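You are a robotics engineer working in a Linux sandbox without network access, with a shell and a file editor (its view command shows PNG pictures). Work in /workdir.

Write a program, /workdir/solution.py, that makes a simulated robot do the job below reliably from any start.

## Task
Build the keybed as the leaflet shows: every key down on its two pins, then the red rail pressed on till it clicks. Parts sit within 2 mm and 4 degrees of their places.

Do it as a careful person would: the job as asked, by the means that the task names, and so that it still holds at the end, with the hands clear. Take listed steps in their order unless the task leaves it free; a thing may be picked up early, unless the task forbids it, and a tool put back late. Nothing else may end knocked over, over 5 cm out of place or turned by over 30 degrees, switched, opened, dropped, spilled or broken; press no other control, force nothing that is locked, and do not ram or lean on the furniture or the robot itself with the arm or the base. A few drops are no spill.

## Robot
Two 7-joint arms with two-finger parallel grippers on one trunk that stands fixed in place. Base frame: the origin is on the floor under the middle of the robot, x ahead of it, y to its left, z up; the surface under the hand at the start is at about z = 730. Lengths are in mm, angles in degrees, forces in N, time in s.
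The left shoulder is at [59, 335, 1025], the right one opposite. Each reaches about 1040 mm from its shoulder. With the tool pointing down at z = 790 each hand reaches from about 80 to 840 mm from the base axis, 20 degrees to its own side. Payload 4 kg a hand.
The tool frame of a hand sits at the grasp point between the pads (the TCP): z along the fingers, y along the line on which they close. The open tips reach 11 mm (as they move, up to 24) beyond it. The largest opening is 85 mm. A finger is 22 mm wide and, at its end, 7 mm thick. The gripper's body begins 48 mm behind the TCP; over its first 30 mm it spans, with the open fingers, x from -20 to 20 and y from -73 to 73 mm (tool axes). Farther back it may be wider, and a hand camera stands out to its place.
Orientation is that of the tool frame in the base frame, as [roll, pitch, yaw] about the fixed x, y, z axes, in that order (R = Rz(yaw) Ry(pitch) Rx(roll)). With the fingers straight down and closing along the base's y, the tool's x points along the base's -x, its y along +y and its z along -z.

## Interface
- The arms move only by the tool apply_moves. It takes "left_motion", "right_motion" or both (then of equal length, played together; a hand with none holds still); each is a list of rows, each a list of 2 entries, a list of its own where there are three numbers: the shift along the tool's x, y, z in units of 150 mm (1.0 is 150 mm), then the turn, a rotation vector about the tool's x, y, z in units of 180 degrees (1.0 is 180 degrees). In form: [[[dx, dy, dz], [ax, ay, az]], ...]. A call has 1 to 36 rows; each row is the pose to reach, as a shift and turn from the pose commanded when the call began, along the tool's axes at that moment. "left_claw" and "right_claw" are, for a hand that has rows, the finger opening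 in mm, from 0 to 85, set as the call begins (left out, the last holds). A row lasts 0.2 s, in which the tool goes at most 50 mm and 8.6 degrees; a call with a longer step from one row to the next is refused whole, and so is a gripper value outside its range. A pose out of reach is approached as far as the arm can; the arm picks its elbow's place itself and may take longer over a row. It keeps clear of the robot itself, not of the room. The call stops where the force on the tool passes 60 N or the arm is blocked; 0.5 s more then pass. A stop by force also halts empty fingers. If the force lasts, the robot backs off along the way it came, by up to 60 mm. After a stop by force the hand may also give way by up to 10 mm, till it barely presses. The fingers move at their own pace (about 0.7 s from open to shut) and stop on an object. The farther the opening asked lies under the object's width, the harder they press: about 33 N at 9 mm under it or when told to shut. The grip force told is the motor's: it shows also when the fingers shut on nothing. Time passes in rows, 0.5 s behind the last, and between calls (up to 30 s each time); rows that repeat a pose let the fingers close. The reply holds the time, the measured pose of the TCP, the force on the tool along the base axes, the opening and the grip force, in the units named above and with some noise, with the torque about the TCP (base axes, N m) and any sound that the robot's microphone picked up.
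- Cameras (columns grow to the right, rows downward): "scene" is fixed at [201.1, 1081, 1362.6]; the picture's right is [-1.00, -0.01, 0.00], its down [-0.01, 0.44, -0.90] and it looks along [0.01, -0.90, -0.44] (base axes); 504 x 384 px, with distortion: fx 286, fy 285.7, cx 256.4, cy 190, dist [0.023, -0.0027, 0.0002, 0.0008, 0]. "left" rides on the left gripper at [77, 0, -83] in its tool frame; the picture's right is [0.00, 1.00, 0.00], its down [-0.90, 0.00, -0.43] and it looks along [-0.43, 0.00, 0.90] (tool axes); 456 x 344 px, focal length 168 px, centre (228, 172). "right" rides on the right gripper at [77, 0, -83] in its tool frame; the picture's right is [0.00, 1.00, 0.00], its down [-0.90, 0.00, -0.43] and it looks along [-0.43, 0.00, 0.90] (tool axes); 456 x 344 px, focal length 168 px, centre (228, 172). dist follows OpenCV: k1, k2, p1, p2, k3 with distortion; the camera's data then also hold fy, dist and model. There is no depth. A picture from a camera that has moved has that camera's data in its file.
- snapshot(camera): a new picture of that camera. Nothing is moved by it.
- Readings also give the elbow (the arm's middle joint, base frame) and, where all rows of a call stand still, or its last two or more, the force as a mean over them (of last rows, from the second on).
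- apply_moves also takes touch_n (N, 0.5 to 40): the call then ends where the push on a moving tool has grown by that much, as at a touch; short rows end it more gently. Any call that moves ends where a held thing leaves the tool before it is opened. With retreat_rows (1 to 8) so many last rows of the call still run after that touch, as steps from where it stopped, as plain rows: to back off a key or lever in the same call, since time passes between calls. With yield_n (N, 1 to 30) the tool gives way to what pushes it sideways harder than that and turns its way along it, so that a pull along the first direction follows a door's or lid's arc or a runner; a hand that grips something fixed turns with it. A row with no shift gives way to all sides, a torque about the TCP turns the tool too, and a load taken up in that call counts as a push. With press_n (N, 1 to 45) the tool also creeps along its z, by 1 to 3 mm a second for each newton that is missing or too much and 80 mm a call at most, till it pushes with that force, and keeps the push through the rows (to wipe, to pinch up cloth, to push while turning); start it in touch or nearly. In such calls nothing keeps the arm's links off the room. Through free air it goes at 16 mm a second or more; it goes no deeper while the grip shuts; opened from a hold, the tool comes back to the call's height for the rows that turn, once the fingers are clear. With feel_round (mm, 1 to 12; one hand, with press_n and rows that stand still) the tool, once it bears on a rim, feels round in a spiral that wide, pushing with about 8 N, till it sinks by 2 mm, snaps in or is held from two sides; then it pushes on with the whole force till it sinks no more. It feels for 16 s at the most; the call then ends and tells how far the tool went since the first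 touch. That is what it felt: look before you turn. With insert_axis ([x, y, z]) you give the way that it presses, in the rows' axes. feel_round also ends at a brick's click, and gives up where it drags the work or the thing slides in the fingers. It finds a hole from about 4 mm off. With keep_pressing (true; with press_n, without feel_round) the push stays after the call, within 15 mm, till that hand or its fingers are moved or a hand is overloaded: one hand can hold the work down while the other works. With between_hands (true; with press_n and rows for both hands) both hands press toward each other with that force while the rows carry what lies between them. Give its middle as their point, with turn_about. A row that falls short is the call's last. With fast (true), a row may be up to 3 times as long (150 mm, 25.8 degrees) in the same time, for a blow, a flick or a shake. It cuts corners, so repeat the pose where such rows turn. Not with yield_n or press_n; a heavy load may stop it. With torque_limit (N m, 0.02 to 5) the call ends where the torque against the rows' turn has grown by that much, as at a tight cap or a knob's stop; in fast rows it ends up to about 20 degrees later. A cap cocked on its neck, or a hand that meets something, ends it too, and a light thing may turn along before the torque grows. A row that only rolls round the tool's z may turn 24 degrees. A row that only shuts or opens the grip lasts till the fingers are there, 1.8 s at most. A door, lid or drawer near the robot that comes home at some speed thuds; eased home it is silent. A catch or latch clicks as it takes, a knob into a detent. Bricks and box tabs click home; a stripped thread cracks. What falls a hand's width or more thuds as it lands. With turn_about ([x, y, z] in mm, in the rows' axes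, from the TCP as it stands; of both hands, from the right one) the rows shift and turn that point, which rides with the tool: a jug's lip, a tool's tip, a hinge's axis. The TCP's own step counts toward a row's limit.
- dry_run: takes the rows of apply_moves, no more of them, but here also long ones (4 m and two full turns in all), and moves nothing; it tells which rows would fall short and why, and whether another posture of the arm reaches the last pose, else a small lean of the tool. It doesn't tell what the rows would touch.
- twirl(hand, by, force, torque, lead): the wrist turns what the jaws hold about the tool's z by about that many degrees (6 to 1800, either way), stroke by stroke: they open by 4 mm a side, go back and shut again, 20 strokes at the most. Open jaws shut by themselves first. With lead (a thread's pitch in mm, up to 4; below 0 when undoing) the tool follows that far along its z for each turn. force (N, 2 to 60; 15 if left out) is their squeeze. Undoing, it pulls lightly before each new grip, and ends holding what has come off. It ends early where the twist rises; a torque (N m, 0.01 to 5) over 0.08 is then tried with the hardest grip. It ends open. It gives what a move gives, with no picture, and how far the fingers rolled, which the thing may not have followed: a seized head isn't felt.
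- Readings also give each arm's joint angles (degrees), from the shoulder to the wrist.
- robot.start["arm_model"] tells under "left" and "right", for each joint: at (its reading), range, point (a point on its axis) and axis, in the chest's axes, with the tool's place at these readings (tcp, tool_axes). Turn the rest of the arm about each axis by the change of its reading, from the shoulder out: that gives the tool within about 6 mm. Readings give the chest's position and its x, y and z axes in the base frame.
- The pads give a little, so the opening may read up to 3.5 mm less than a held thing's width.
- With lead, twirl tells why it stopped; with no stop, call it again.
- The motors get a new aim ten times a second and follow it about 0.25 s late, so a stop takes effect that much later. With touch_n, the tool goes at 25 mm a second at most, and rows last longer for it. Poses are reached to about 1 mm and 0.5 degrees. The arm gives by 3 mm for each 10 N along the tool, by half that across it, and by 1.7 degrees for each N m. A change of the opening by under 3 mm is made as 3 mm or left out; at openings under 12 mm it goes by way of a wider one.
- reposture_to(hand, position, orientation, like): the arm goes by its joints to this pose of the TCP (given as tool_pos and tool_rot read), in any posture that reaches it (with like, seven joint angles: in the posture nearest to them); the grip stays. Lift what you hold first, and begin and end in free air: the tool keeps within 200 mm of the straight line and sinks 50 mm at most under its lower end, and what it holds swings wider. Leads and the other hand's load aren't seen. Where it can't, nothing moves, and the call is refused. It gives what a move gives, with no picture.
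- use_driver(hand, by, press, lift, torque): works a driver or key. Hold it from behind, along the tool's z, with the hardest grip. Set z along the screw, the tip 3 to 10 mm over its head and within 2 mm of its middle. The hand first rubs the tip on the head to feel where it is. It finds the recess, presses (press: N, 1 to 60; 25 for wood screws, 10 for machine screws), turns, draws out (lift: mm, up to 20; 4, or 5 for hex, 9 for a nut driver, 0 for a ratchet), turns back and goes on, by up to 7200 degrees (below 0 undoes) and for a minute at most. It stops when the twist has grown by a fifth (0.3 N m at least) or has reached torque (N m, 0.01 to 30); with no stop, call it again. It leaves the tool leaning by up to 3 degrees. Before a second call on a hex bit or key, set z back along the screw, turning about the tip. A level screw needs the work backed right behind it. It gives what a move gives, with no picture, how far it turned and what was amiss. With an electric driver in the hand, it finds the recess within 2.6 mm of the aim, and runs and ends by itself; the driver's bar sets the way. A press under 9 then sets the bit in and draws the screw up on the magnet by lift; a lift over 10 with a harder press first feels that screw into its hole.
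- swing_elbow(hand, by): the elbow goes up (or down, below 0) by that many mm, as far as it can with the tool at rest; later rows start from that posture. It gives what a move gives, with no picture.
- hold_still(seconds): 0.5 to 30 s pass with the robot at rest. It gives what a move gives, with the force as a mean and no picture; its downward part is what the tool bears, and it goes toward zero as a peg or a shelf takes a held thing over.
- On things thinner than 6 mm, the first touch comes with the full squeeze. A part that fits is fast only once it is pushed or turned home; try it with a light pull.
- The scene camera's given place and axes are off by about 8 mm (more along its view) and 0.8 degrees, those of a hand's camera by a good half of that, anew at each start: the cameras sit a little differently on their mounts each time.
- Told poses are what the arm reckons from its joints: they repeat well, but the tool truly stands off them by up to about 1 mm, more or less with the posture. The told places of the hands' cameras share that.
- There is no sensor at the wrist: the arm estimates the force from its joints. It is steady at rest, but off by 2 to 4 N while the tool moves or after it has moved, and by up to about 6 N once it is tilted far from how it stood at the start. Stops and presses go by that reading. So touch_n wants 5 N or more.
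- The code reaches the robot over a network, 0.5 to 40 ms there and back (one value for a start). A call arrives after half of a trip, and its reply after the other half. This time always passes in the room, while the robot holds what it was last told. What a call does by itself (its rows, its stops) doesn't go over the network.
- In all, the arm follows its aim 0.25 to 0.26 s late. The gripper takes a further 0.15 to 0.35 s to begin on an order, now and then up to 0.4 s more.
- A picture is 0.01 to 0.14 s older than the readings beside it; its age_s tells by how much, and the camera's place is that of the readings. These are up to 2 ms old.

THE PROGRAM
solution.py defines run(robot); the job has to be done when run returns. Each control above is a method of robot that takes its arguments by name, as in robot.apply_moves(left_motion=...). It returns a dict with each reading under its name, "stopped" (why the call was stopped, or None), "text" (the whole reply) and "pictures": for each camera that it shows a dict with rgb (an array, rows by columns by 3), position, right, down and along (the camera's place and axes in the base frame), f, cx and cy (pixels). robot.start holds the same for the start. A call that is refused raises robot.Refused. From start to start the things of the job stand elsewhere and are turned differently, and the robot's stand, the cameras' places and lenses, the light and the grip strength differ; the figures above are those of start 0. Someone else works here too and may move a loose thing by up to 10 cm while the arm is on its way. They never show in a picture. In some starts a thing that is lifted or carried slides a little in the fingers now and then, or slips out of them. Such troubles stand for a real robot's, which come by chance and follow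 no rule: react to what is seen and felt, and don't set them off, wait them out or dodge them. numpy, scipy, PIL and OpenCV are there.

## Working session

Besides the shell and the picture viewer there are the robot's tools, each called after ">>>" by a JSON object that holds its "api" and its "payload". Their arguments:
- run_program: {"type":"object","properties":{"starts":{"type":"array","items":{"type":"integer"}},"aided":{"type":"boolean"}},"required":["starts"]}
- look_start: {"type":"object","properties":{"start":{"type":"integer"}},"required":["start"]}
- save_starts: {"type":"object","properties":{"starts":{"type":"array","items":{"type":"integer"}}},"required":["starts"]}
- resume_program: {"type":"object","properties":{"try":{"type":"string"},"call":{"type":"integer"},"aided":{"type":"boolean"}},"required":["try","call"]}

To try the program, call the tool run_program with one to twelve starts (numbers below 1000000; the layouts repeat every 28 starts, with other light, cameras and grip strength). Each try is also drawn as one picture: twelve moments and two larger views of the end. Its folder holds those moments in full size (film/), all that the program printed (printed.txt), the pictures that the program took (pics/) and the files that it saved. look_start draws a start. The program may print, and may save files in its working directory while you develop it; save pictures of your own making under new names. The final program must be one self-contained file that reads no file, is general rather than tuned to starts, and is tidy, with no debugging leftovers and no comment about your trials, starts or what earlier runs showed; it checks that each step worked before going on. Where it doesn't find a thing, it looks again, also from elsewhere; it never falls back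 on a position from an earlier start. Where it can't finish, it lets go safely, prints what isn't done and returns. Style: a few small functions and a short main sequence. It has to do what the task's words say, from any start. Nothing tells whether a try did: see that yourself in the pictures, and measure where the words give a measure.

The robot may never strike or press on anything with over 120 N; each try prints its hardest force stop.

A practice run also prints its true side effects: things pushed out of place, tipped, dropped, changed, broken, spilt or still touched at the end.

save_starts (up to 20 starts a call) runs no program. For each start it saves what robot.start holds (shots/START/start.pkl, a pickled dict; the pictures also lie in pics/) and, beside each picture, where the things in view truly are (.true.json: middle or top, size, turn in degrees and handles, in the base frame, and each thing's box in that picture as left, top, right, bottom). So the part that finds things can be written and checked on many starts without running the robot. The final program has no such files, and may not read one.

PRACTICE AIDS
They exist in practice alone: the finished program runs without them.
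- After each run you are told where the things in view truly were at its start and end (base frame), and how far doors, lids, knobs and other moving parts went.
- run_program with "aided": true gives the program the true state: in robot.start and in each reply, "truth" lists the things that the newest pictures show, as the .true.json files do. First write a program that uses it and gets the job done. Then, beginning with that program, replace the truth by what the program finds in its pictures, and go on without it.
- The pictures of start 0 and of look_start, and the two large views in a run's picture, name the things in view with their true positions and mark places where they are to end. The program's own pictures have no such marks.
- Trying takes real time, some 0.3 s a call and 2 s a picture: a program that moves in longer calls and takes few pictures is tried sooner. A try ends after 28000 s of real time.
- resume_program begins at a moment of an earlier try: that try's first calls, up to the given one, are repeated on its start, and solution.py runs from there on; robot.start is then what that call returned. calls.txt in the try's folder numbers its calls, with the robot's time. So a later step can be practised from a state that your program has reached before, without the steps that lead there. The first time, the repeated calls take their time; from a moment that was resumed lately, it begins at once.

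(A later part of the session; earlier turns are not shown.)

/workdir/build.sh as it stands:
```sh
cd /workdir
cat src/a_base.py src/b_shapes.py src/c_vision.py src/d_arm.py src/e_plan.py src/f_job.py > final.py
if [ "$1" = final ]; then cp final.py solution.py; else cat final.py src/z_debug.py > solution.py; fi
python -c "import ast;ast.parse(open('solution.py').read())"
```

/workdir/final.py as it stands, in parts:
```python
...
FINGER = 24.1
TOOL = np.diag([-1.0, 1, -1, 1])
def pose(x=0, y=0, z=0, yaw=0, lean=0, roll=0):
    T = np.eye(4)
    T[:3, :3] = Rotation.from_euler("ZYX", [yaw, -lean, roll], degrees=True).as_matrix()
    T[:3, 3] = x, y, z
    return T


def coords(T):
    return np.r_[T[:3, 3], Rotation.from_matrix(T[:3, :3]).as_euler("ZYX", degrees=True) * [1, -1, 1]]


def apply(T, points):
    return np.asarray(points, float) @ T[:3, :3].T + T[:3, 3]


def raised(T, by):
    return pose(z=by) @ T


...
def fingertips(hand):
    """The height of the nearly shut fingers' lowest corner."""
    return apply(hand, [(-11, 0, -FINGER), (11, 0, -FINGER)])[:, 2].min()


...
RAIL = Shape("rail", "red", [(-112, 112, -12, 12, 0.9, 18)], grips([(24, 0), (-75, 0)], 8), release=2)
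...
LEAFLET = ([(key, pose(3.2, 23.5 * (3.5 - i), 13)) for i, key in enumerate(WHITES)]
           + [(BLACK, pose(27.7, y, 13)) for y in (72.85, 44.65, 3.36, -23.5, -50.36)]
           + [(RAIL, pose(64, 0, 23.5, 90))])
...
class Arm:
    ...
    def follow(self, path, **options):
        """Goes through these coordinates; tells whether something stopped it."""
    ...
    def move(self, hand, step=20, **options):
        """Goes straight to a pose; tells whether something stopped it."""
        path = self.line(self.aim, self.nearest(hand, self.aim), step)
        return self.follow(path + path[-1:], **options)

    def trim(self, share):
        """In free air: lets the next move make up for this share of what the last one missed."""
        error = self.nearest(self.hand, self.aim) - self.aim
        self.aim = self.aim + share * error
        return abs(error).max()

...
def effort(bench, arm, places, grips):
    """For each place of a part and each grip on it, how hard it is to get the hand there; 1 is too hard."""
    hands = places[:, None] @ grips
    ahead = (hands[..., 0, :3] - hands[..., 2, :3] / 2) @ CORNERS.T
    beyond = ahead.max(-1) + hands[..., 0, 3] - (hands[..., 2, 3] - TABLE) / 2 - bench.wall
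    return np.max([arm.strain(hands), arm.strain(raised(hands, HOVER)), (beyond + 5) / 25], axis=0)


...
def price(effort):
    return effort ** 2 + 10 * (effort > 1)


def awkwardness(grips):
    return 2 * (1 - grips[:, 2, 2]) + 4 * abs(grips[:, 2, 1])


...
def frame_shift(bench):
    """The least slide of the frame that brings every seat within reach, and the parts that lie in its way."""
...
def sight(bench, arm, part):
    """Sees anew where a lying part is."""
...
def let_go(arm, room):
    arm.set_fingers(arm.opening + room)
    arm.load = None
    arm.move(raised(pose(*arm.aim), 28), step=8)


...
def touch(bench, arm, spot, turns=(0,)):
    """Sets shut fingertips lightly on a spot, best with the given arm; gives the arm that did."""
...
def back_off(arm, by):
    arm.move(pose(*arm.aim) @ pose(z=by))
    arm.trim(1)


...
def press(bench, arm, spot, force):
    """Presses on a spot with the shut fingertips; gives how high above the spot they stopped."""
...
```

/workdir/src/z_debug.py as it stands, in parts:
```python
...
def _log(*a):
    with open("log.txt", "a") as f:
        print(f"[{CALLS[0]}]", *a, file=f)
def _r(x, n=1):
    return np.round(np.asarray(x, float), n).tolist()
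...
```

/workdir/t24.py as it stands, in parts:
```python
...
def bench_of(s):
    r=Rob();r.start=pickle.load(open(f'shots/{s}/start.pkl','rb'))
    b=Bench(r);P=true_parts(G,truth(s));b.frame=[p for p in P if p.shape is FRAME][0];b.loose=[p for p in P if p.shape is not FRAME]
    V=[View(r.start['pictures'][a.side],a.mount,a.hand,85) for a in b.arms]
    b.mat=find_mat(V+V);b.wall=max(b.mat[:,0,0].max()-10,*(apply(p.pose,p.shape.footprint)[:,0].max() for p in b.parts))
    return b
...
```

```bash
cd /workdir && grep "EXP\|frame moved" runs/019_start63/log.txt | cut -c1-520 | uniq; cat runs/019_start63/printed.txt
```

```text
[1]   refine view 0 frame moved [0.3, 0.2, -0.0, 0.0, -0.0, 0.0] at [686.6, -48.4, 730.0, 6.8, -0.0, 0.0] support 0.74
[5] EXP (0, 0, 0) [0.0, 0.2, 7.7, 0.1, -0.2, 0.4] [2.0, 1.6, 1.4, 2.2, -0.0, 0.3] [0.3, -0.4, 3.8] stopped in row 3 (left hand): it sank and bears again, or is held from two sides; the commanded pose is now the measured one ["left joints allow a turn about the tool's z of: [120.0, -260.0]", 'the left tool went since the first touch: [-2.9, 1.4, -5.8]', 'stopped in row 3 (left hand): it sank and bears again, or is held from two sides; the commanded pose is now the measured one']
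[8]   refine view 1 frame moved [-2.3, 1.1, -0.0, 0.9, 0.0, 0.0] at [684.1, -47.5, 730.0, 7.7, 0.0, 0.0] support 0.71
[8]   refine view 1 frame moved [-2.3, 1.1, -0.0, 0.9, 0.0, 0.0] at [684.2, -47.5, 730.0, 7.7, 0.0, 0.0] support 0.72
[12] EXP (1, 0, 0) [0.9, -0.4, 9.9, 0.1, -0.0, -0.3] [0.1, -0.3, 5.1, 0.5, -1.5, -1.2] [0.4, 0.1, 1.9] stopped in row 3 (left hand): it sank and bears again, or is held from two sides; the commanded pose is now the measured one ["left joints allow a turn about the tool's z of: [120.0, -260.0]", 'the left tool went since the first touch: [-1.4, 0.0, -5.8]', 'stopped in row 3 (left hand): it sank and bears again, or is held from two sides; the commanded pose is now the measured one']
[15]   refine view 2 frame moved [0.1, -0.1, -0.0, 0.1, -0.0, 0.0] at [684.2, -47.6, 730.0, 7.8, -0.0, 0.0] support 0.75
[19] EXP (2, 0, 0) [2.3, 0.0, 9.9, 0.0, -0.2, -0.3] [1.0, 1.2, 2.1, -1.4, 0.4, -0.5] [-1.4, 1.2, 4.4] stopped in row 3 (left hand): it sank and bears again, or is held from two sides; the commanded pose is now the measured one ["left joints allow a turn about the tool's z of: [120.0, -260.0]", 'the left tool went since the first touch: [-0.7, -1.6, -7.7]', 'stopped in row 3 (left hand): it sank and bears again, or is held from two sides; the commanded pose is now the measured one']
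[22]   refine view 3 frame moved [-0.6, 0.4, -0.0, 0.0, 0.0, 0.0] at [683.6, -47.2, 730.0, 7.8, 0.0, 0.0] support 0.74
[26] EXP (-1, 0, 0) [-0.3, -1.0, 8.8, 0.2, -0.0, -0.1] [0.5, 0.3, 2.5, -0.1, -0.6, -0.2] [-2.3, 1.6, 4.3] stopped in row 3 (left hand): it sank and bears again, or is held from two sides; the commanded pose is now the measured one ["left joints allow a turn about the tool's z of: [120.0, -260.0]", 'the left tool went since the first touch: [-1.4, 0.9, -6.7]', 'stopped in row 3 (left hand): it sank and bears again, or is held from two sides; the commanded pose is now the measured one']
[29]   refine view 4 frame moved [-0.5, 0.2, -0.0, 0.3, 0.0, 0.0] at [683.1, -47.1, 730.0, 8.1, 0.0, 0.0] support 0.73
[33] EXP (-2, 0, 0) [-2.0, -0.6, 9.8, 0.1, 0.1, 0.1] [0.4, -0.2, 2.8, 0.5, -0.2, 0.9] [-0.5, 0.0, 1.5] stopped in row 3 (left hand): it sank and bears again, or is held from two sides; the commanded pose is now the measured one ["left joints allow a turn about the tool's z of: [120.0, -260.0]", 'the left tool went since the first touch: [-0.8, 2.5, -7.0]', 'stopped in row 3 (left hand): it sank and bears again, or is held from two sides; the commanded pose is now the measured one']
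[36]   refine view 5 frame moved [-0.6, 0.3, -0.0, 0.3, 0.0, 0.0] at [682.5, -46.9, 730.0, 8.4, 0.0, 0.0] support 0.73
[40] EXP (0, 1, 0) [0.2, 1.1, 8.7, 0.1, -0.1, -0.2] [1.0, 1.0, -0.2, 0.2, 1.4, -0.2] [1.6, 2.1, 3.8] stopped in row 3 (left hand): it sank and bears again, or is held from two sides; the commanded pose is now the measured one ["left joints allow a turn about the tool's z of: [120.0, -260.0]", 'the left tool went since the first touch: [-0.1, 0.2, -7.8]', 'stopped in row 3 (left hand): it sank and bears again, or is held from two sides; the commanded pose is now the measured one']
[43]   refine view 6 frame moved [-1.1, 0.2, -0.0, 0.4, 0.0, 0.0] at [681.3, -46.9, 730.0, 8.8, 0.0, 0.0] support 0.73
[43]   refine view 6 frame moved [-1.1, 0.2, -0.0, 0.4, 0.0, 0.0] at [681.3, -46.9, 730.0, 8.8, 0.0, 0.0] support 0.74
[47] EXP (0, 2, 0) [-0.7, 2.0, 17.4, 0.3, 0.3, 0.0] [-0.5, 1.3, 8.6, 0.3, 0.6, -0.3] [-0.5, -0.2, 3.0] stopped in row 3 (left hand): it sank and bears again, or is held from two sides; the commanded pose is now the measured one ["left joints allow a turn about the tool's z of: [120.0, -260.0]", 'the left tool went since the first touch: [0.2, 0.1, -8.2]', 'stopped in row 3 (left hand): it sank and bears again, or is held from two sides; the commanded pose is now the measured one']
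[50]   refine view 7 frame moved [0.2, -0.1, -0.0, -0.1, 0.0, 0.0] at [681.5, -47.0, 730.0, 8.8, 0.0, 0.0] support 0.72
[54] EXP (0, -1, 0) [-0.2, -1.0, 8.7, 0.3, -0.0, 0.0] [0.7, 0.1, 2.5, -0.4, -0.5, -0.2] [-2.0, -0.1, 3.5] stopped in row 3 (left hand): it sank and bears again, or is held from two sides; the commanded pose is now the measured one ["left joints allow a turn about the tool's z of: [120.0, -260.0]", 'the left tool went since the first touch: [-0.8, 1.0, -6.4]', 'stopped in row 3 (left hand): it sank and bears again, or is held from two sides; the commanded pose is now the measured one']
[57]   refine view 8 frame moved [-0.3, 0.2, -0.0, 0.1, -0.0, 0.0] at [681.2, -46.8, 730.0, 8.9, -0.0, 0.0] support 0.76
[61] EXP (0, -2, 0) [-0.2, -1.1, 8.8, 0.2, 0.2, 0.2] [0.3, -0.3, 1.4, -0.2, -0.5, -0.9] [-0.6, 0.0, 1.9] stopped in row 3 (left hand): it sank and bears again, or is held from two sides; the commanded pose is now the measured one ["left joints allow a turn about the tool's z of: [120.0, -260.0]", 'the left tool went since the first touch: [-1.8, 0.6, -7.4]', 'stopped in row 3 (left hand): it sank and bears again, or is held from two sides; the commanded pose is now the measured one']
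[64]   refine view 9 frame moved [-0.5, 0.4, -0.0, 0.2, -0.0, 0.0] at [680.6, -46.5, 730.0, 9.1, -0.0, 0.0] support 0.74
[68] EXP (0, 0, 0.6) [-0.7, -0.0, 9.4, 0.6, 0.2, 0.1] [0.2, -0.5, 2.4, 0.3, -0.9, 0.3] [-1.3, 0.1, 2.3] stopped in row 3 (left hand): it sank and bears again, or is held from two sides; the commanded pose is now the measured one ["left joints allow a turn about the tool's z of: [120.0, -260.0]", 'the left tool went since the first touch: [0.4, 1.5, -7.4]', 'stopped in row 3 (left hand): it sank and bears again, or is held from two sides; the commanded pose is now the measured one']
[71]   refine view 10 frame moved [-0.4, 0.1, -0.0, 0.3, -0.0, 0.0] at [680.2, -46.5, 730.0, 9.4, -0.0, 0.0] support 0.76
[75] EXP (0, 0, -0.6) [-0.5, 0.4, 8.3, -0.4, -0.2, -0.2] [-0.3, -0.3, 1.2, -0.8, 1.1, 0.9] [-0.8, 1.3, 3.1] stopped in row 3 (left hand): it sank and bears again, or is held from two sides; the commanded pose is now the measured one ["left joints allow a turn about the tool's z of: [120.0, -260.0]", 'the left tool went since the first touch: [1.7, -0.1, -6.5]', 'stopped in row 3 (left hand): it sank and bears again, or is held from two sides; the commanded pose is now the measured one']
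[78]   refine view 11 frame moved [0.1, 0.4, -0.0, 0.1, 0.0, 0.0] at [680.3, -46.1, 730.0, 9.5, 0.0, 0.0] support 0.74
[82] EXP (0, 0, 0) [-0.2, -0.0, 4.9, -0.1, 0.5, -0.4] [-0.6, -0.0, 1.6, -0.1, -1.6, 0.5] [1.0, 1.6, 4.3] stopped in row 3 (left hand): it sank and bears again, or is held from two sides; the commanded pose is now the measured one ["left joints allow a turn about the tool's z of: [120.0, -260.0]", 'the left tool went since the first touch: [0.3, 1.2, -4.5]', 'stopped in row 3 (left hand): it sank and bears again, or is held from two sides; the commanded pose is now the measured one']
```

```bash
cd /workdir && cat t24.py; cat t29.py | head -30
```

```text
from dbg import *
class Rob: pass
def bench_of(s):
    r=Rob();r.start=pickle.load(open(f'shots/{s}/start.pkl','rb'))
    b=Bench(r);P=true_parts(G,truth(s));b.frame=[p for p in P if p.shape is FRAME][0];b.loose=[p for p in P if p.shape is not FRAME]
    V=[View(r.start['pictures'][a.side],a.mount,a.hand,85) for a in b.arms]
    b.mat=find_mat(V+V);b.wall=max(b.mat[:,0,0].max()-10,*(apply(p.pose,p.shape.footprint)[:,0].max() for p in b.parts))
    return b
if __name__=='__main__':
  for s in range(int(sys.argv[1]),28,2):
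    b=bench_of(s);t=time.time();sw,bl=frame_shift(b)
    f0=b.frame.pose
    if sw: b.frame.pose=sw[-1].pose
    C=[]
    for sh,seat in LEAFLET:
        ps=[p for p in b.loose if p.shape is sh]
        c,p=min(((best_carry(b,Part(sh,p.pose) if 0 else p,(b.frame.pose@seat)[None],sh.grips)[0],p) for p in ps),key=lambda x:x[0])
        if c>=2:
            pl,pr=free_places(b,p,[]);g=np.vstack([sh.grips@pose(z=-FINGER)@pose(roll=r)@pose(z=FINGER) for r in (0,7,-7,14,-14)])
            C.append((sh.name[:2],round(float(best_carry(b,p,pl,g,pr[:,None])[0]),1)))
        b.loose.remove(p);b.frame.shape=carrying(b.frame.shape,sh,seat)
    print(s,sw and (sw[-1].pose-f0)[:2,3].round().tolist(),len(bl),C,f'{time.time()-t:.0f}s',flush=True)
from dbg import *
class R: pass
import types
def fakebench(st):
    b=Bench.__new__(Bench);b.arms=[]
    for side in('left','right'):
        a=Arm.__new__(Arm);a.side=side;a.sign=1 if side=='left' else -1;a.shoulder=np.array([59,335*a.sign,1025]);b.arms.append(a)
    b.frame=Part(frame_shape(st['frame'][0]),st['frame'][1]);b.loose=[Part(toppled(SH[n],r%360),p) for n,r,p,_ in st['loose']];b.mat=st['mat'];b.wall=st['wall'];b.luck=np.random.default_rng(0);b.mishaps=0
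    return b
if __name__=='__main__':
  L=getlog('016_start80');st=[l['after'] for l in L if 'after' in l];b=fakebench(st[0]);print(b.wall,fakebench(st[-1]).wall)
  sh,seat=LEAFLET[-1]
  for yaw in(-7,0):
    for y in (60,36,16,0,-20):
        print(yaw,y,[round(float(min(effort(b,a,(pose(x,y,730,yaw)@seat)[None],sh.grips).min() for a in b.arms)),2) for x in range(730,640,-10)])
  b=fakebench(st[-1]);goal=b.frame.pose@seat
  for a in b.arms:
    e=effort(b,a,goal[None],sh.grips)[0];i=e.argsort()[:4];print(a.side,e[i].round(2),[coords(g).round().tolist() for g in sh.grips[i]],awkwardness(sh.grips[i]).round(2),a.strain(goal@sh.grips[i]).round(2))
  for run,n in (('016_start72',49),('016_start83',200),('016_start74',None)):
    L=getlog(run)
    for k,l in enumerate(L):
        if l['fits'] and l['fits'][0]['name']=='frame' and len(l['fits'][0]['boxes'])>45:
            f=l['fits'][0];v=mkview(l);out=[]
            line=[x for x in open(f'runs/{run}/log.txt') if 'take' in x and 'rail' in x and int(x[1:x.find(']')])<l['call']][-1];g=pose(*eval(line.split('grip ')[1]))
            for O in ([],[Part(RAIL,v.hand@inv(g))]):
                for mv in (IN_PLACE,NEARBY):
                    p=refine(mkpart(f,'before'),[v],O,mv);out.append((coords(inv(f['before'])@p.pose)[[0,1,3]].round(1).tolist(),round(float(p.support),2)))
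            print(run,k,out)
```

```bash
cd /workdir && cat > t37.py <<'EOF'
from t24 import *
sh,seat=LEAFLET[-1];allg=sh.grips;cen=allg[:26]
for s in range(28):
    b=bench_of(s);out=[]
    for g in (allg,cen):
        sh.grips=g;sw,bl=frame_shift(b);f=sw[-1].pose if sw else b.frame.pose
        E=np.array([effort(b,a,(f@seat)[None],g)[0] for a in b.arms]);c=price(E)+awkwardness(g);i=np.unravel_index(c.argmin(),c.shape)
        out.append((sw and (f-b.frame.pose)[:2,3].round().tolist(),len(bl),round(float(E[i]),2),coords(g[i[1]])[[0,4]].round().tolist()))
    print(s,coords(b.frame.pose)[[0,1,3]].round().tolist(),*out,flush=True)
EOF
python t37.py
```

```text
0 [656.0, 8.0, 4.0] ([], 0, 0.24, [34.0, -25.0]) ([], 0, 0.24, [34.0, -25.0])
1 [639.0, -180.0, 0.0] ([], 0, 0.0, [-75.0, -0.0]) ([], 0, 0.08, [20.0, 10.0])
2 [661.0, -135.0, 27.0] ([], 0, 0.0, [34.0, -25.0]) ([], 0, 0.0, [34.0, -25.0])
3 [691.0, -23.0, 0.0] ([], 0, 0.73, [-87.0, 30.0]) ([-20.0, 0.0], 0, 0.67, [36.0, -30.0])
4 [649.0, 10.0, 0.0] ([], 0, 0.33, [-83.0, 20.0]) ([], 0, 0.32, [34.0, -25.0])
5 [729.0, -181.0, 1.0] ([-40.0, 0.0], 1, 0.76, [-79.0, 10.0]) ([-40.0, 0.0], 1, 0.71, [14.0, 25.0])
6 [663.0, -162.0, 5.0] ([], 0, 0.51, [-77.0, 5.0]) ([], 0, 0.53, [18.0, 15.0])
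7 [687.0, -48.0, 7.0] ([], 0, 0.63, [36.0, -30.0]) ([], 0, 0.63, [36.0, -30.0])
8 [680.0, -84.0, 0.0] ([], 0, 0.58, [-83.0, 20.0]) ([], 0, 0.63, [12.0, 30.0])
9 [731.0, -160.0, 1.0] ([-50.0, 0.0], 1, 0.65, [-79.0, 10.0]) ([-50.0, 0.0], 1, 0.6, [14.0, 25.0])
10 [689.0, -105.0, 180.0] ([], 0, 0.0, [24.0, -0.0]) ([], 0, 0.0, [24.0, -0.0])
11 [711.0, -4.0, -3.0] ([], 0, 0.88, [-87.0, 30.0]) ([-50.0, 20.0], 0, 0.55, [36.0, -30.0])
12 [659.0, -163.0, -8.0] ([], 0, 0.03, [-77.0, 5.0]) ([], 0, 0.18, [18.0, 15.0])
13 [708.0, -88.0, -4.0] ([], 0, 0.67, [-87.0, -30.0]) ([], 0, 0.9, [12.0, -30.0])
14 [663.0, -46.0, 98.0] ([], 0, 0.0, [26.0, -5.0]) ([], 0, 0.0, [26.0, -5.0])
15 [693.0, -117.0, 180.0] ([], 0, 0.0, [24.0, -0.0]) ([], 0, 0.0, [24.0, -0.0])
16 [655.0, -35.0, 93.0] ([], 0, 0.0, [24.0, -0.0]) ([], 0, 0.0, [24.0, -0.0])
17 [635.0, -211.0, -5.0] ([], 0, 0.0, [-75.0, -0.0]) ([], 0, 0.0, [22.0, 5.0])
18 [737.0, -13.0, 10.0] ([-30.0, 0.0], 0, 0.64, [36.0, -30.0]) ([-30.0, 0.0], 0, 0.64, [36.0, -30.0])
19 [671.0, -102.0, 14.0] ([], 0, 0.25, [36.0, -30.0]) ([], 0, 0.25, [36.0, -30.0])
20 [693.0, -35.0, 2.0] ([], 0, 0.88, [-87.0, 30.0]) ([-20.0, 0.0], 0, 0.64, [36.0, -30.0])
21 [718.0, -19.0, 15.0] ([], 0, 0.55, [36.0, -30.0]) ([], 0, 0.55, [36.0, -30.0])
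22 [721.0, -158.0, 10.0] ([-40.0, 60.0], 2, 0.61, [36.0, -30.0]) ([-40.0, 60.0], 2, 0.61, [36.0, -30.0])
23 [663.0, -81.0, 5.0] ([], 0, 0.53, [36.0, -30.0]) ([], 0, 0.53, [36.0, -30.0])
24 [733.0, 36.0, -7.0] ([-20.0, -20.0], 0, 0.66, [-87.0, 30.0]) ([-60.0, 0.0], 2, 0.67, [12.0, 30.0])
25 [623.0, -81.0, 1.0] ([], 0, 0.08, [-75.0, -0.0]) ([], 0, 0.11, [18.0, 15.0])
26 [680.0, -62.0, -2.0] ([], 0, 0.42, [-85.0, 25.0]) ([], 0, 0.6, [12.0, -30.0])
27 [764.0, -244.0, -84.0] ([-110.0, 0.0], 3, 0.0, [24.0, -0.0]) ([-110.0, 0.0], 3, 0.0, [24.0, -0.0])
```

```bash
cd /workdir && for s in 018_start61 018_start108 016_start65 016_start77 016_start74 018_start62; do echo $s; grep "SOUND\|press [34]\|press_n': [34]" runs/$s/log.txt | cut -c1-220; done
```

```text
018_start61
[383]   follow right [753.0, -191.3, 803.8, -301.9, 15.1, 0.0] {'press_n': 33} err [2.5, -2.8, -2.6, -0.0, -0.2, -0.2] stop  F [-14.7, -6.6, 31.3] open 0.0 [6.6, 61.6, 1.2, 51.7, -14.9, 58.2, -121.2]
[384] SOUND ['heard: snap'] snap
[384] press 33 N height 4.4 0s
[388]   follow right [754.8, -107.9, 798.2, -301.9, 20.0, -0.0] {'press_n': 40} err [4.6, -2.7, -2.2, -0.1, -0.5, -0.4] stop  F [-19.9, -12.5, 34.4] open 0.0 [12.4, 62.5, 0.9, 52.1, -18.2, 52.9, -124.6]
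[389] press 40 N height -0.2 0s
018_start108
[565]   follow left [768.4, 94.7, 803.9, 302.8, 25.0, -0.1] {'press_n': 33} err [8.4, 7.4, -6.6, 0.0, 0.5, 0.6] stop  F [-9.7, 8.6, 29.9] open 0.0 [15.8, 63.2, 12.1, 52.5, -37.2, 51.4, -114.5]
[566] press 33 N height 3.6 0s
[572]   follow left [763.7, 170.5, 799.9, 2.7, 15.0, -0.0] {'press_n': 40} err [3.8, -1.3, -3.1, -0.0, -0.3, -0.1] stop  F [-21.8, 3.2, 35.5] open 0.0 [7.1, 62.5, -19.3, 53.8, 26.6, 53.4, 149.3]
[573] press 40 N height 0.3 0s
[577] SOUND ['heard: snap'] snap
[577]   follow left [767.9, 3.2, 799.9, -12.3, 25.0, 0.0] {'press_n': 40} err [11.0, -1.7, -7.1, -0.3, 0.3, -0.2] stop  F [-19.7, 6.5, 34.5] open 0.0 [20.0, 66.0, -19.8, 49.6, 33.8, 44.5, 148.2]
[578] press 40 N height 0.1 0s
016_start65
[477]   follow right [759.1, -155.0, 804.3, -299.5, 20.1, -0.0] {'press_n': 33} err [5.9, -6.3, -4.0, 0.3, -0.1, -0.9] stop  F [-11.8, -6.3, 31.5] open 0.0 [12.2, 62.2, 12.0, 52.5, -31.5, 56.5, -111.5]
[478] press 33 N height 4.7 0s
[484]   follow right [754.2, -62.7, 799.2, 0.5, 20.0, 0.1] {'press_n': 40} err [7.0, 1.5, -3.5, 0.1, 0.2, -0.0] stop  F [-21.1, -5.4, 34.0] open 0.0 [17.4, 63.1, -17.6, 53.5, 31.3, 49.1, 139.9]
[485] press 40 N height 0.4 0s
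[489] SOUND ['heard: snap'] snap
[489]   follow right [757.8, -231.3, 800.4, -14.6, 15.0, 0.0] {'press_n': 40} err [2.7, 1.0, -3.5, -0.0, -0.5, -0.0] stop  F [-24.2, -2.7, 35.7] open 0.0 [3.2, 60.5, -17.9, 58.1, 27.6, 52.3, 139.8]
[490] press 40 N height 0.1 0s
016_start77
[360]   follow left [771.4, 2.2, 804.8, 149.7, -24.9, 0.1] {'press_n': 33} err [-12.3, -3.5, -11.5, 0.1, -0.6, 0.1] stop  F [-13.6, 10.1, 27.8] open 0.0 [17.3, 66.0, -17.3, 48.7, 17.5, 41.8, -1.2]
[361] SOUND ['heard: snap'] snap
[361] press 33 N height 1.6 0s
[365]   follow left [752.5, 81.0, 797.6, 164.7, -15.0, -0.0] {'press_n': 40} err [-3.9, -0.2, -1.3, -0.0, 0.2, -0.1] stop  F [-22.9, 8.2, 34.6] open 0.0 [16.1, 63.2, -11.2, 50.3, 14.2, 52.9, -11.8]
[366] press 40 N height -0.2 0s
016_start74
[418]   follow left [779.4, 6.7, 803.8, 146.8, -24.9, 0.1] {'press_n': 33} err [-12.4, -3.7, -9.3, 0.0, -0.7, -0.4] stop  F [-13.5, 7.4, 28.5] open 0.0 [19.3, 66.0, -8.9, 46.7, 4.7, 42.5, 9.2]
[419] SOUND ['heard: snap'] snap
[419] press 33 N height 2.6 0s
[423]   follow left [763.7, 88.9, 798.0, 146.8, -20.0, -0.0] {'press_n': 40} err [-6.7, -1.8, -2.7, -0.0, -0.0, -0.4] stop  F [-21.2, 10.0, 33.6] open 0.0 [12.7, 61.7, -10.0, 55.0, 4.7, 44.4, 14.4]
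[424] press 40 N height -0.2 0s
018_start62
[409]   follow right [724.6, -161.6, 805.0, -130.7, -9.9, -0.0] {'press_n': 33} err [-2.1, 2.2, -3.5, -0.2, 0.4, 0.2] stop  F [-15.7, -6.9, 31.5] open 0.0 [6.0, 60.6, -14.3, 54.8, 8.2, 57.9, 32.8]
[410] press 33 N height 4.8 0s
[414]   follow right [717.4, -75.7, 806.1, -145.7, -10.0, -0.0] {'press_n': 40} err [-7.3, 3.1, -1.4, -0.3, -0.6, 0.6] stop  F [-14.4, -8.6, 37.8] open 0.0 [16.9, 61.3, -8.4, 51.4, 6.3, 57.3, 10.7]
[415] press 40 N height 8.8 0s
[419]   follow right [731.7, -243.7, 797.8, -160.7, -5.0, 0.0] {'press_n': 40} err [-1.3, 0.2, -0.5, 0.1, 0.7, -0.2] stop  F [-20.4, -5.8, 38.4] open 0.0 
[420] press 40 N height 1.1 0s
[424]   follow right [723.1, -159.6, 802.1, -160.8, -10.0, 0.0] {'press_n': 45} err [-7.3, 0.6, -4.4, -0.0, -0.7, 0.2] stop  F [-18.9, -7.2, 42.2] open 0.0 [12.0, 58.3, -4.6, 59.2, 3.9, 52.0, 3.0]
[425] press 45 N height 1.9 0s
[783] SOUND ['heard: snap'] snap
[783]   follow right [551.0, -236.8, 801.5, -184.5, -0.0, 0.0] {'press_n': 33} err [-0.9, -0.1, -5.9, 0.1, -0.3, -0.0] stop  F [-8.5, -2.0, 33.1] open 0.0 [13.9, 42.6, 5.3, 94.4, -5.1, 43.0, -10.7]
[784] press 33 N height -0.0 0s
```

```bash
cd /workdir && cat > exp/e2.py <<'EOF'
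def feel(arm,force,r=3):
    arm.follow([arm.aim]*3,press_n=force,feel_round=r,insert_axis=(-(pose(*arm.aim)@TOOL)[2,:3]).tolist());arm.trim(1)
def experiment(bench,arm,part,grip,seat):
    def where(): return _r(coords(inv(bench.frame.pose@seat)@arm.hand@inv(grip)))
    def tell(t): _log("EXP",t,where(),arm.reply[arm.side+"_contact_force"],arm.reply["time_s"],(arm.reply["stopped"] or "")[28:80],arm.reply.get("heard"))
    shifts=[(0,0,1.2),(0,0,-1.2),(0,0,2),(2,-2,0.8),(-3,1,-0.8),(0,0,0.5)]
    for sh in shifts:
        sight(bench,arm,bench.frame)
        hand=bench.frame.pose@seat@pose(sh[0],sh[1],0,sh[2])@grip
        for h in (26,21):
            arm.move(raised(hand,h),step=2,touch_n=8);arm.trim(.7)
        arm.move(raised(hand,2),step=1.5,touch_n=6);tell(sh)
        for i in range(3):
            if where()[2]>4: feel(arm,8);tell("  feel")
        if sh is shifts[-1]:
            feel(arm,35,1);tell("  click");let_go(arm,5);tell(" free")
            _log("EXP",press(bench,arm,bench.frame.pose@seat@RAIL.spot,6))
            return
        arm.move(raised(pose(*arm.aim),30),step=5);arm.trim(1)
        arm.move(raised(hand,35),step=5)
EOF
python mkres.py 018_start63 422 exp/e2.py
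```

```text
left rail [36.0, 0.0, 34.4, 0.0, -30.0, 0.0] [745.2, -5.5, 822.6, 97.0, -30.2, 0.0]
```

>>> {"api": "resume_program", "payload": {"try": "018_start63", "call": 422}}

```text
start 63: the program ran to its end; ended at 1020 s after 46 calls; force stops 0; side effects: none; picture: runs/020_start63/film.png
truly, at the start (base frame, mm): keybed frame middle [687.0, -48.0, 747.0], turned -83.0 degrees; low c piano key middle [499.0, -58.0, 738.0], turned 88.0 degrees; black piano key middle [446.0, 278.0, 744.0], turned 23.0 degrees; d piano key middle [588.0, 125.0, 738.0], turned -101.0 degrees; black piano key middle [467.0, -306.0, 744.0], turned 113.0 degrees; e piano key middle [639.0, -292.0, 738.0], turned 107.0 degrees; f piano key middle [511.0, -156.0, 738.0], turned 90.0 degrees; black piano key middle [780.0, 145.0, 744.0], turned -160.0 degrees; g piano key middle [589.0, -214.0, 738.0], turned 77.0 degrees; black piano key middle [456.0, 164.0, 744.0], turned 97.0 degrees; a piano key middle [546.0, 249.0, 738.0], turned 168.0 degrees; black piano key middle [700.0, 238.0, 744.0], turned -98.0 degrees; b piano key middle [510.0, -114.0, 738.0], turned -91.0 degrees; high c piano key middle [742.0, 292.0, 738.0], turned 95.0 degrees; key rail middle [762.0, -349.0, 739.0], turned 103.0 degrees; brown mailer left inner wall middle [545.0, -401.0, 731.0], turned to -0.0 degrees (shut 90.0, open 0.0)
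truly, at the end (base frame, mm): keybed frame middle [682.0, -47.0, 747.0], turned -81.0 degrees; low c piano key middle [673.0, 35.0, 751.0], turned -81.0 degrees; black piano key middle [698.0, 30.0, 757.0], turned -80.0 degrees; d piano key middle [676.0, 11.0, 751.0], turned -81.0 degrees; black piano key middle [702.0, 1.0, 757.0], turned -80.0 degrees; e piano key middle [680.0, -12.0, 751.0], turned -81.0 degrees; f piano key middle [684.0, -35.0, 751.0], turned -81.0 degrees; black piano key middle [713.0, -65.0, 757.0], turned -81.0 degrees; g piano key middle [688.0, -58.0, 751.0], turned -81.0 degrees; black piano key middle [708.0, -39.0, 757.0], turned -81.0 degrees; a piano key middle [691.0, -81.0, 751.0], turned -81.0 degrees; black piano key middle [717.0, -92.0, 757.0], turned -81.0 degrees; b piano key middle [694.0, -104.0, 751.0], turned -81.0 degrees; high c piano key middle [699.0, -128.0, 751.0], turned -81.0 degrees; key rail middle [745.0, -37.0, 766.0], turned -81.0 degrees; keybed leaflet middle [954.0, -10.0, 863.0], turned -85.0 degrees
truly, parts that move: brown mailer left inner wall turns from 90 (shut) to 0 (open) degrees: -0 at the start, -0 to -0 on the way, -0 at the end

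    _log("EXP",press(bench,arm,bench.frame.pose@seat@RAIL.spot,6))
               ~~~~~^^^^^^^^^^^^^^^^^^^^^^^^^^^^^^^^^^^^^^^^^^^^^
  File "solution.py", line 1148, in g
    r = f(*a, **k)
  File "solution.py", line 1016, in press
    arm = touch(bench, arm, spot, range(0, 180, 15) if force > 20 else (0,))
  File "solution.py", line 917, in touch
    arm.travel(raised(hand, 20), height=85)
    ~~~~~~~~~~^^^^^^^^^^^^^^^^^^^^^^^^^^^^^
  File "solution.py", line 608, in travel
    raise Mishap(f"the {self.side} arm was stopped on its way")
<run_path>.Mishap: the left arm was stopped on its way
```

```bash
cd /workdir && d=$(ls -d runs/* | tail -1); grep "EXP\|frame moved\|SOUND" $d/log.txt | cut -c1-220 | uniq; cat $d/printed.txt
```

```text
[1]   refine view 0 frame moved [0.2, 0.3, -0.0, -0.0, -0.0, 0.0] at [686.5, -48.3, 730.0, 6.7, -0.0, 0.0] support 0.73
[4] EXP (0, 0, 1.2) [0.3, -0.2, 6.8, 1.0, -0.3, 0.1] [-0.3, -1.9, 3.0] 880.4 ): the force on the tool changed by as much as was a None
[5] EXP   feel [1.8, 0.9, 2.3, 0.9, -0.6, 0.3] [-1.8, -0.2, 2.9] 892.3 : it sank and bears again, or is held from two sides None
[8]   refine view 1 frame moved [-1.1, 0.3, -0.0, 0.5, -0.0, 0.0] at [685.4, -48.1, 730.0, 7.2, -0.0, 0.0] support 0.73
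[11] EXP (0, 0, -1.2) [0.4, -0.3, 10.3, -1.1, 0.2, -0.1] [-1.5, -0.2, 4.9] 901.3 ): the force on the tool changed by as much as was a None
[12] EXP   feel [3.0, 2.4, -0.1, 0.0, 2.9, -0.0] [-0.6, 0.7, 4.4] 917.4 : it sank and bears again, or is held from two sides None
[15]   refine view 2 frame moved [-1.5, 1.4, -0.0, 0.8, -0.0, 0.0] at [683.8, -46.9, 730.0, 8.0, -0.0, 0.0] support 0.71
[18] EXP (0, 0, 2) [0.1, -0.0, 19.5, 2.2, 0.3, -0.0] [-1.7, -1.5, 2.1] 925.4 : the force on the tool changed by as much as was as None
[19] EXP   feel [-0.3, -0.8, 9.3, 2.2, 0.7, 0.6] [-1.3, 0.7, 3.9] 930.9 : it sank and bears again, or is held from two sides None
[20] EXP   feel [0.6, 1.3, 3.7, 0.7, 1.1, -0.4] [-0.5, -1.2, 4.7] 936.3 : it sank and bears again, or is held from two sides None
[23]   refine view 3 frame moved [-0.7, -0.6, -0.0, 0.5, -0.0, 0.0] at [683.2, -47.5, 730.0, 8.5, -0.0, 0.0] support 0.75
[26] EXP (2, -2, 0.8) [2.3, -2.5, 9.4, 0.9, 0.3, 0.2] [-2.2, 0.8, 3.8] 945.5 ): the force on the tool changed by as much as was a None
[27] EXP   feel [0.6, 0.4, 2.3, 0.7, 0.3, 0.3] [-1.2, -1.8, 2.4] 957.5 : it sank and bears again, or is held from two sides None
[30]   refine view 4 frame moved [-0.8, 0.7, -0.0, 0.3, -0.0, 0.0] at [682.3, -46.9, 730.0, 8.8, -0.0, 0.0] support 0.68
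[33] EXP (-3, 1, -0.8) [-3.4, 1.1, 9.7, -0.9, 0.2, 0.1] [0.6, -0.3, 3.4] 967.2 ): the force on the tool changed by as much as was a None
[34] EXP   feel [-0.4, 0.6, 3.4, -0.3, -1.4, 0.7] [-0.4, -0.9, 4.1] 979.1 : it sank and bears again, or is held from two sides None
[37]   refine view 5 frame moved [-0.5, 0.1, -0.0, 0.2, -0.0, 0.0] at [681.7, -46.9, 730.0, 9.0, -0.0, 0.0] support 0.73
[40] EXP (0, 0, 0.5) [-0.2, -0.6, 7.7, 0.4, -0.5, -0.2] [0.7, 0.3, 3.9] 988.6 ): the force on the tool changed by as much as was a None
[41] EXP   feel [-0.1, 0.1, 3.5, 0.2, 0.3, -1.1] [1.9, 1.4, 2.9] 997.0 : it sank and bears again, or is held from two sides None
[42] EXP   click [-0.3, -0.1, 1.9, 0.3, 0.2, -1.2] [-2.8, 3.3, 9.7] 1014.1  None
[44] EXP  free [-1.0, 0.8, 23.4, 0.3, 0.2, -1.2] [-0.2, 0.4, 2.7] 1017.3  None

    _log("EXP",press(bench,arm,bench.frame.pose@seat@RAIL.spot,6))
               ~~~~~^^^^^^^^^^^^^^^^^^^^^^^^^^^^^^^^^^^^^^^^^^^^^
  File "solution.py", line 1148, in g
    r = f(*a, **k)
  File "solution.py", line 1016, in press
    arm = touch(bench, arm, spot, range(0, 180, 15) if force > 20 else (0,))
  File "solution.py", line 917, in touch
    arm.travel(raised(hand, 20), height=85)
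    ~~~~~~~~~~^^^^^^^^^^^^^^^^^^^^^^^^^^^^^
  File "solution.py", line 608, in travel
    raise Mishap(f"the {self.side} arm was stopped on its way")
<run_path>.Mishap: the left arm was stopped on its way
```

```bash
cd /workdir && cat > exp/e3.py <<'EOF'
def down(arm): return (-(pose(*arm.aim)@TOOL)[2,:3]).tolist()
def feel(arm,force,r=3):
    arm.follow([arm.aim]*3,press_n=force,feel_round=r,insert_axis=down(arm));arm.trim(1)
def experiment(bench,arm,part,grip,seat):
    def where(): return _r(coords(inv(bench.frame.pose@seat)@arm.hand@inv(grip)))
    def tell(t): _log("EXP",t,where(),arm.reply[arm.side+"_contact_force"],arm.reply["time_s"],(arm.reply["stopped"] or "")[28:80],arm.reply.get("heard"))
    for sh in [(0,0,0)]:
        sight(bench,arm,bench.frame)
        hand=bench.frame.pose@seat@pose(sh[0],sh[1],0,sh[2])@grip
        for h in (26,21):
            arm.move(raised(hand,h),step=2,touch_n=8);arm.trim(.7)
        arm.move(raised(hand,2),step=1.5,touch_n=6);tell(sh)
        for i in range(3):
            if where()[2]>4: feel(arm,8);tell("  feel")
    let_go(arm,5);arm.trim(1)
    spot=bench.frame.pose@seat@RAIL.spot
    for x in (95,-95): _log("EXP",x,press(bench,arm,spot@pose(x),6))
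    for name,opt in (("axis",lambda:dict(insert_axis=down(arm))),("yield",lambda:dict(yield_n=5)),("both",lambda:dict(insert_axis=down(arm),yield_n=5)),("plain",lambda:{})):
        arm=touch(bench,arm,spot,range(0,180,15));h0=arm.hand
        try:
            arm.follow([arm.aim]*12,press_n=33,**opt())
            _log("EXP",name,_r(coords(h0)),_r(apply(arm.hand,(0,0,-FINGER))-apply(h0,(0,0,-FINGER))),_r(fingertips(arm.hand)-spot[2,3]),arm.reply[arm.side+"_contact_force"],arm.reply["stopped"],arm.reply.get("heard"))
        except Exception as e: _log("EXP",name,str(e)[:200])
        back_off(arm,65)
EOF
python mkres.py 018_start63 422 exp/e3.py
```

```text
left rail [36.0, 0.0, 34.4, 0.0, -30.0, 0.0] [745.2, -5.5, 822.6, 97.0, -30.2, 0.0]
```

>>> {"api": "resume_program", "payload": {"try": "018_start63", "call": 422}}

```text
start 63: the program ran to its end; ended at 975 s after 42 calls; force stops 0; side effects: none; picture: runs/021_start63/film.png
truly, at the start (base frame, mm): keybed frame middle [687.0, -48.0, 747.0], turned -83.0 degrees; low c piano key middle [499.0, -58.0, 738.0], turned 88.0 degrees; black piano key middle [446.0, 278.0, 744.0], turned 23.0 degrees; d piano key middle [588.0, 125.0, 738.0], turned -101.0 degrees; black piano key middle [467.0, -306.0, 744.0], turned 113.0 degrees; e piano key middle [639.0, -292.0, 738.0], turned 107.0 degrees; f piano key middle [511.0, -156.0, 738.0], turned 90.0 degrees; black piano key middle [780.0, 145.0, 744.0], turned -160.0 degrees; g piano key middle [589.0, -214.0, 738.0], turned 77.0 degrees; black piano key middle [456.0, 164.0, 744.0], turned 97.0 degrees; a piano key middle [546.0, 249.0, 738.0], turned 168.0 degrees; black piano key middle [700.0, 238.0, 744.0], turned -98.0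 degrees; b piano key middle [510.0, -114.0, 738.0], turned -91.0 degrees; high c piano key middle [742.0, 292.0, 738.0], turned 95.0 degrees; key rail middle [762.0, -349.0, 739.0], turned 103.0 degrees; brown mailer left inner wall middle [545.0, -401.0, 731.0], turned to -0.0 degrees (shut 90.0, open 0.0)
truly, at the end (base frame, mm): keybed frame middle [686.0, -48.0, 747.0], turned -82.0 degrees; low c piano key middle [678.0, 33.0, 751.0], turned -82.0 degrees; black piano key middle [704.0, 28.0, 757.0], turned -82.0 degrees; d piano key middle [681.0, 10.0, 751.0], turned -82.0 degrees; black piano key middle [707.0, -1.0, 757.0], turned -82.0 degrees; e piano key middle [685.0, -13.0, 751.0], turned -83.0 degrees; f piano key middle [687.0, -36.0, 751.0], turned -83.0 degrees; black piano key middle [716.0, -68.0, 757.0], turned -82.0 degrees; g piano key middle [691.0, -60.0, 751.0], turned -82.0 degrees; black piano key middle [713.0, -42.0, 757.0], turned -83.0 degrees; a piano key middle [693.0, -83.0, 751.0], turned -82.0 degrees; black piano key middle [720.0, -95.0, 757.0], turned -82.0 degrees; b piano key middle [696.0, -106.0, 751.0], turned -82.0 degrees; high c piano key middle [700.0, -130.0, 751.0], turned -83.0 degrees; key rail middle [749.0, -40.0, 763.0], turned -82.0 degrees; keybed leaflet middle [954.0, -10.0, 863.0], turned -85.0 degrees
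truly, parts that move: brown mailer left inner wall turns from 90 (shut) to 0 (open) degrees: -0 at the start, -0 to -0 on the way, -0 at the end; brown mailer left front ear turns from 90 (shut) to 0 (open) degrees: -0 at the start, -0 to -0 on the way, -0 at the end
```

```bash
cd /workdir && d=$(ls -d runs/* | tail -1); grep "EXP\|SOUND" $d/log.txt | cut -c1-260 | uniq; cat $d/printed.txt
```

```text
[4] EXP (0, 0, 0) [0.1, 0.2, 8.7, 0.1, -0.1, 0.2] [-2.1, -0.4, 4.0] 879.9 ): the force on the tool changed by as much as was a None
[5] EXP   feel [1.8, 1.8, 2.1, 0.6, -0.1, -0.7] [-0.4, -0.4, 2.8] 889.7 : it sank and bears again, or is held from two sides None
[11] EXP 95 0.23353687277358404
[18] EXP -95 4.831758662858306
[26] SOUND ['heard: snap'] snap
[26] EXP axis [742.1, -34.2, 800.0, 141.8, -25.2, -0.1] [0.4, -0.5, -2.4] -0.5 [-18.2, 9.5, 32.7] None snap
[31] EXP yield [742.7, -34.7, 798.0, 141.9, -24.9, 0.1] [5.9, -3.8, -0.2] -0.3 [-14.9, 9.6, 29.5] None None
[36] EXP both [741.8, -34.2, 797.9, 141.9, -25.1, 0.0] [0.2, -0.1, 0.1] -0.3 [-5.0, 3.9, 31.8] None None
[41] EXP plain [742.5, -34.0, 797.8, 141.6, -24.9, 0.1] [7.6, -4.5, 0.0] -0.2 [-16.1, 9.9, 28.6] None None
```

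```bash
cd /workdir && cat > exp/e4.py <<'EOF'
def down(arm): return (-(pose(*arm.aim)@TOOL)[2,:3]).tolist()
def feel(arm,force,r=3):
    arm.follow([arm.aim]*3,press_n=force,feel_round=r,insert_axis=down(arm));arm.trim(1)
def experiment(bench,arm,part,grip,seat):
    def where(): return _r(coords(inv(bench.frame.pose@seat)@arm.hand@inv(grip)))
    def tell(t): _log("EXP",t,where(),arm.reply[arm.side+"_contact_force"],arm.reply["time_s"],(arm.reply["stopped"] or "")[28:80],arm.reply.get("heard"))
    for sh in [(0,0,0),(0,0,0),(1,0,0),(2,0,0),(-3,0,0),(-4.5,0,0),(-1.5,1.2,0),(-1.5,-1.2,0),(-1.5,0,0)]:
        sight(bench,arm,bench.frame)
        hand=bench.frame.pose@seat@pose(sh[0],sh[1],0,sh[2])@grip
        for h in (26,21):
            arm.move(raised(hand,h),step=2,touch_n=8);arm.trim(.7)
        arm.move(raised(hand,2),step=1.5,touch_n=6);tell(sh)
        for i in range(3):
            if where()[2]>4.5: feel(arm,8);tell("  feel")
        arm.move(raised(pose(*arm.aim),30),step=5);arm.trim(1)
        arm.move(raised(hand,35),step=5)
EOF
python mkres.py 018_start69 277 exp/e4.py
```

```text
left black key [-28.2, 0.0, 44.6, 180.0, -20.0, 0.0] [712.9, -15.6, 822.4, 176.3, -20.0, -0.0]
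```

>>> {"api": "resume_program", "payload": {"try": "018_start69", "call": 277}}

```text
start 69: the program ran to its end; ended at 660 s after 59 calls; force stops 0; side effects: key part black4 is still touched; picture: runs/022_start69/film.png
truly, at the start (base frame, mm): keybed frame middle [708.0, -88.0, 747.0], turned -94.0 degrees; low c piano key middle [520.0, -106.0, 738.0], turned -86.0 degrees; black piano key middle [487.0, 243.0, 744.0], turned -100.0 degrees; d piano key middle [559.0, 175.0, 738.0], turned -79.0 degrees; black piano key middle [693.0, -281.0, 744.0], turned 74.0 degrees; e piano key middle [542.0, -258.0, 738.0], turned -78.0 degrees; f piano key middle [524.0, -62.0, 738.0], turned -88.0 degrees; black piano key middle [748.0, 189.0, 744.0], turned 125.0 degrees; g piano key middle [444.0, -325.0, 738.0], turned 3.0 degrees; black piano key middle [755.0, 93.0, 744.0], turned -123.0 degrees; a piano key middle [456.0, 117.0, 738.0], turned -171.0 degrees; black piano key middle [596.0, 76.0, 744.0], turned 124.0 degrees; b piano key middle [509.0, -188.0, 738.0], turned -93.0 degrees; high c piano key middle [495.0, 5.0, 738.0], turned -101.0 degrees; key rail middle [626.0, -351.0, 739.0], turned 168.0 degrees; claw arm middle [505.0, 351.0, 759.0], turned -75.0 degrees
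truly, at the end (base frame, mm): keybed frame middle [708.0, -87.0, 747.0], turned -93.0 degrees; low c piano key middle [716.0, -5.0, 751.0], turned -94.0 degrees; black piano key middle [487.0, 243.0, 744.0], turned -100.0 degrees; d piano key middle [714.0, -30.0, 751.0], turned -94.0 degrees; black piano key middle [693.0, -281.0, 744.0], turned 74.0 degrees; e piano key middle [713.0, -52.0, 751.0], turned -93.0 degrees; f piano key middle [712.0, -76.0, 751.0], turned -94.0 degrees; black piano key middle [748.0, 189.0, 744.0], turned 125.0 degrees; g piano key middle [711.0, -100.0, 751.0], turned -93.0 degrees; black piano key middle [739.0, -17.0, 789.0], turned -93.0 degrees; a piano key middle [709.0, -123.0, 751.0], turned -93.0 degrees; black piano key middle [596.0, 76.0, 744.0], turned 124.0 degrees; b piano key middle [708.0, -146.0, 751.0], turned -93.0 degrees; high c piano key middle [706.0, -169.0, 751.0], turned -93.0 degrees; key rail middle [626.0, -351.0, 739.0], turned 168.0 degrees; keybed leaflet middle [936.0, -108.0, 863.0], turned -92.0 degrees
truly, parts that move: brown mailer left front ear turns from 90 (shut) to 0 (open) degrees: -0 at the start, -0 to -0 on the way, -0 at the end; brown mailer left inner wall turns from 90 (shut) to 0 (open) degrees: -0 at the start, -0 to -0 on the way, -0 at the end; brown mailer left lid wing turns from 90 (shut) to 0 (open) degrees: 0 at the start, 0 to 0 on the way, 0 at the end
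```

```bash
cd /workdir && d=$(ls -d runs/* | tail -1); grep "EXP\|SOUND\|frame moved" $d/log.txt | cut -c1-200 | uniq; cat $d/printed.txt
```

```text
[1]   refine view 0 frame moved [-0.1, 0.4, -0.0, 0.0, 0.0, 0.0] at [708.1, -87.7, 730.0, -3.8, 0.0, 0.0] support 0.66
[4] EXP (0, 0, 0) [-0.4, -0.4, 2.4, -0.2, -0.1, -0.3] [-2.7, 0.2, 1.0] 556.6  None
[7]   refine view 1 frame moved [-0.1, -0.3, 0.0, 0.1, 0.0, -0.0] at [708.0, -87.9, 730.0, -3.7, 0.0, -0.0] support 0.65
[10] EXP (0, 0, 0) [-1.4, 0.0, 4.2, 0.2, 0.1, 0.3] [-1.5, -0.8, 4.0] 566.2  None
[13]   refine view 2 frame moved [0.1, 0.2, 0.0, -0.1, 0.0, -0.0] at [708.2, -87.7, 730.0, -3.8, 0.0, -0.0] support 0.65
[16] EXP (1, 0, 0) [-0.1, -0.6, 11.5, 0.3, -0.1, -0.3] [0.2, -1.0, 0.5] 575.1 ): the force on the tool changed by as much as was a None
[17] EXP   feel [-1.8, 0.1, 4.1, 0.3, -0.3, -0.2] [0.2, -0.9, 0.7] 577.8 : it sank and bears again, or is held from two sides None
[20]   refine view 3 frame moved [-0.1, -0.0, -0.0, 0.0, 0.0, 0.0] at [708.1, -87.8, 730.0, -3.7, 0.0, 0.0] support 0.67
[23] EXP (2, 0, 0) [2.4, -0.4, 15.6, -0.3, 0.2, -0.0] [0.1, -0.6, 0.3] 586.2 : the force on the tool changed by as much as was as None
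[24] EXP   feel [-1.7, 0.4, 4.2, -0.3, -0.1, -0.3] [0.0, -0.7, 1.6] 590.9 : it sank and bears again, or is held from two sides None
[27]   refine view 4 frame moved [0.1, -0.1, -0.0, 0.0, -0.0, 0.0] at [708.2, -87.8, 730.0, -3.7, -0.0, 0.0] support 0.64
[30] EXP (-3, 0, 0) [-2.1, 0.2, 4.4, 0.1, 0.2, -0.0] [2.9, -0.6, 3.0] 600.7  None
[33]   refine view 5 frame moved [-0.4, -0.2, 0.0, -0.1, 0.0, -0.0] at [707.8, -88.1, 730.0, -3.8, 0.0, -0.0] support 0.66
[36] EXP (-4.5, 0, 0) [-3.8, 0.2, 20.8, 0.1, 0.4, 0.0] [0.1, -0.8, 0.0] 608.6 : the force on the tool changed by as much as was as None
[37] EXP   feel [0.7, 1.0, 4.5, -0.1, 0.5, -0.9] [0.3, -1.7, 1.5] 615.4 : it sank and bears again, or is held from two sides None
[40]   refine view 6 frame moved [0.1, 0.2, -0.0, 0.1, 0.0, 0.0] at [707.9, -87.8, 730.0, -3.7, 0.0, 0.0] support 0.64
[43] EXP (-1.5, 1.2, 0) [-1.2, 1.1, 4.3, 0.2, 0.1, 0.1] [2.9, 0.4, 2.2] 625.3  None
[46]   refine view 7 frame moved [0.1, -0.3, 0.0, -0.0, 0.0, 0.0] at [708.0, -88.2, 730.0, -3.7, 0.0, 0.0] support 0.65
[49] EXP (-1.5, -1.2, 0) [-1.2, -1.4, 15.6, 0.1, -0.1, 0.1] [1.3, -0.9, 0.9] 633.9 : the force on the tool changed by as much as was as None
[50] EXP   feel [-1.0, 2.1, 4.6, 0.0, -0.4, -1.0] [-0.8, -0.6, -0.1] 639.7 : it sank and bears again, or is held from two sides None
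[51] EXP   feel [-0.5, 0.9, 3.5, -0.2, -0.8, -1.1] [0.8, -0.1, -1.0] 647.7 : it sank and bears again, or is held from two sides None
[54]   refine view 8 frame moved [-0.6, 0.6, -0.0, 0.2, -0.0, 0.0] at [707.5, -87.5, 730.0, -3.5, -0.0, 0.0] support 0.65
[57] EXP (-1.5, 0, 0) [-0.9, -0.5, 4.1, -0.3, 0.0, 0.3] [0.4, -0.1, 4.4] 657.3  None
```

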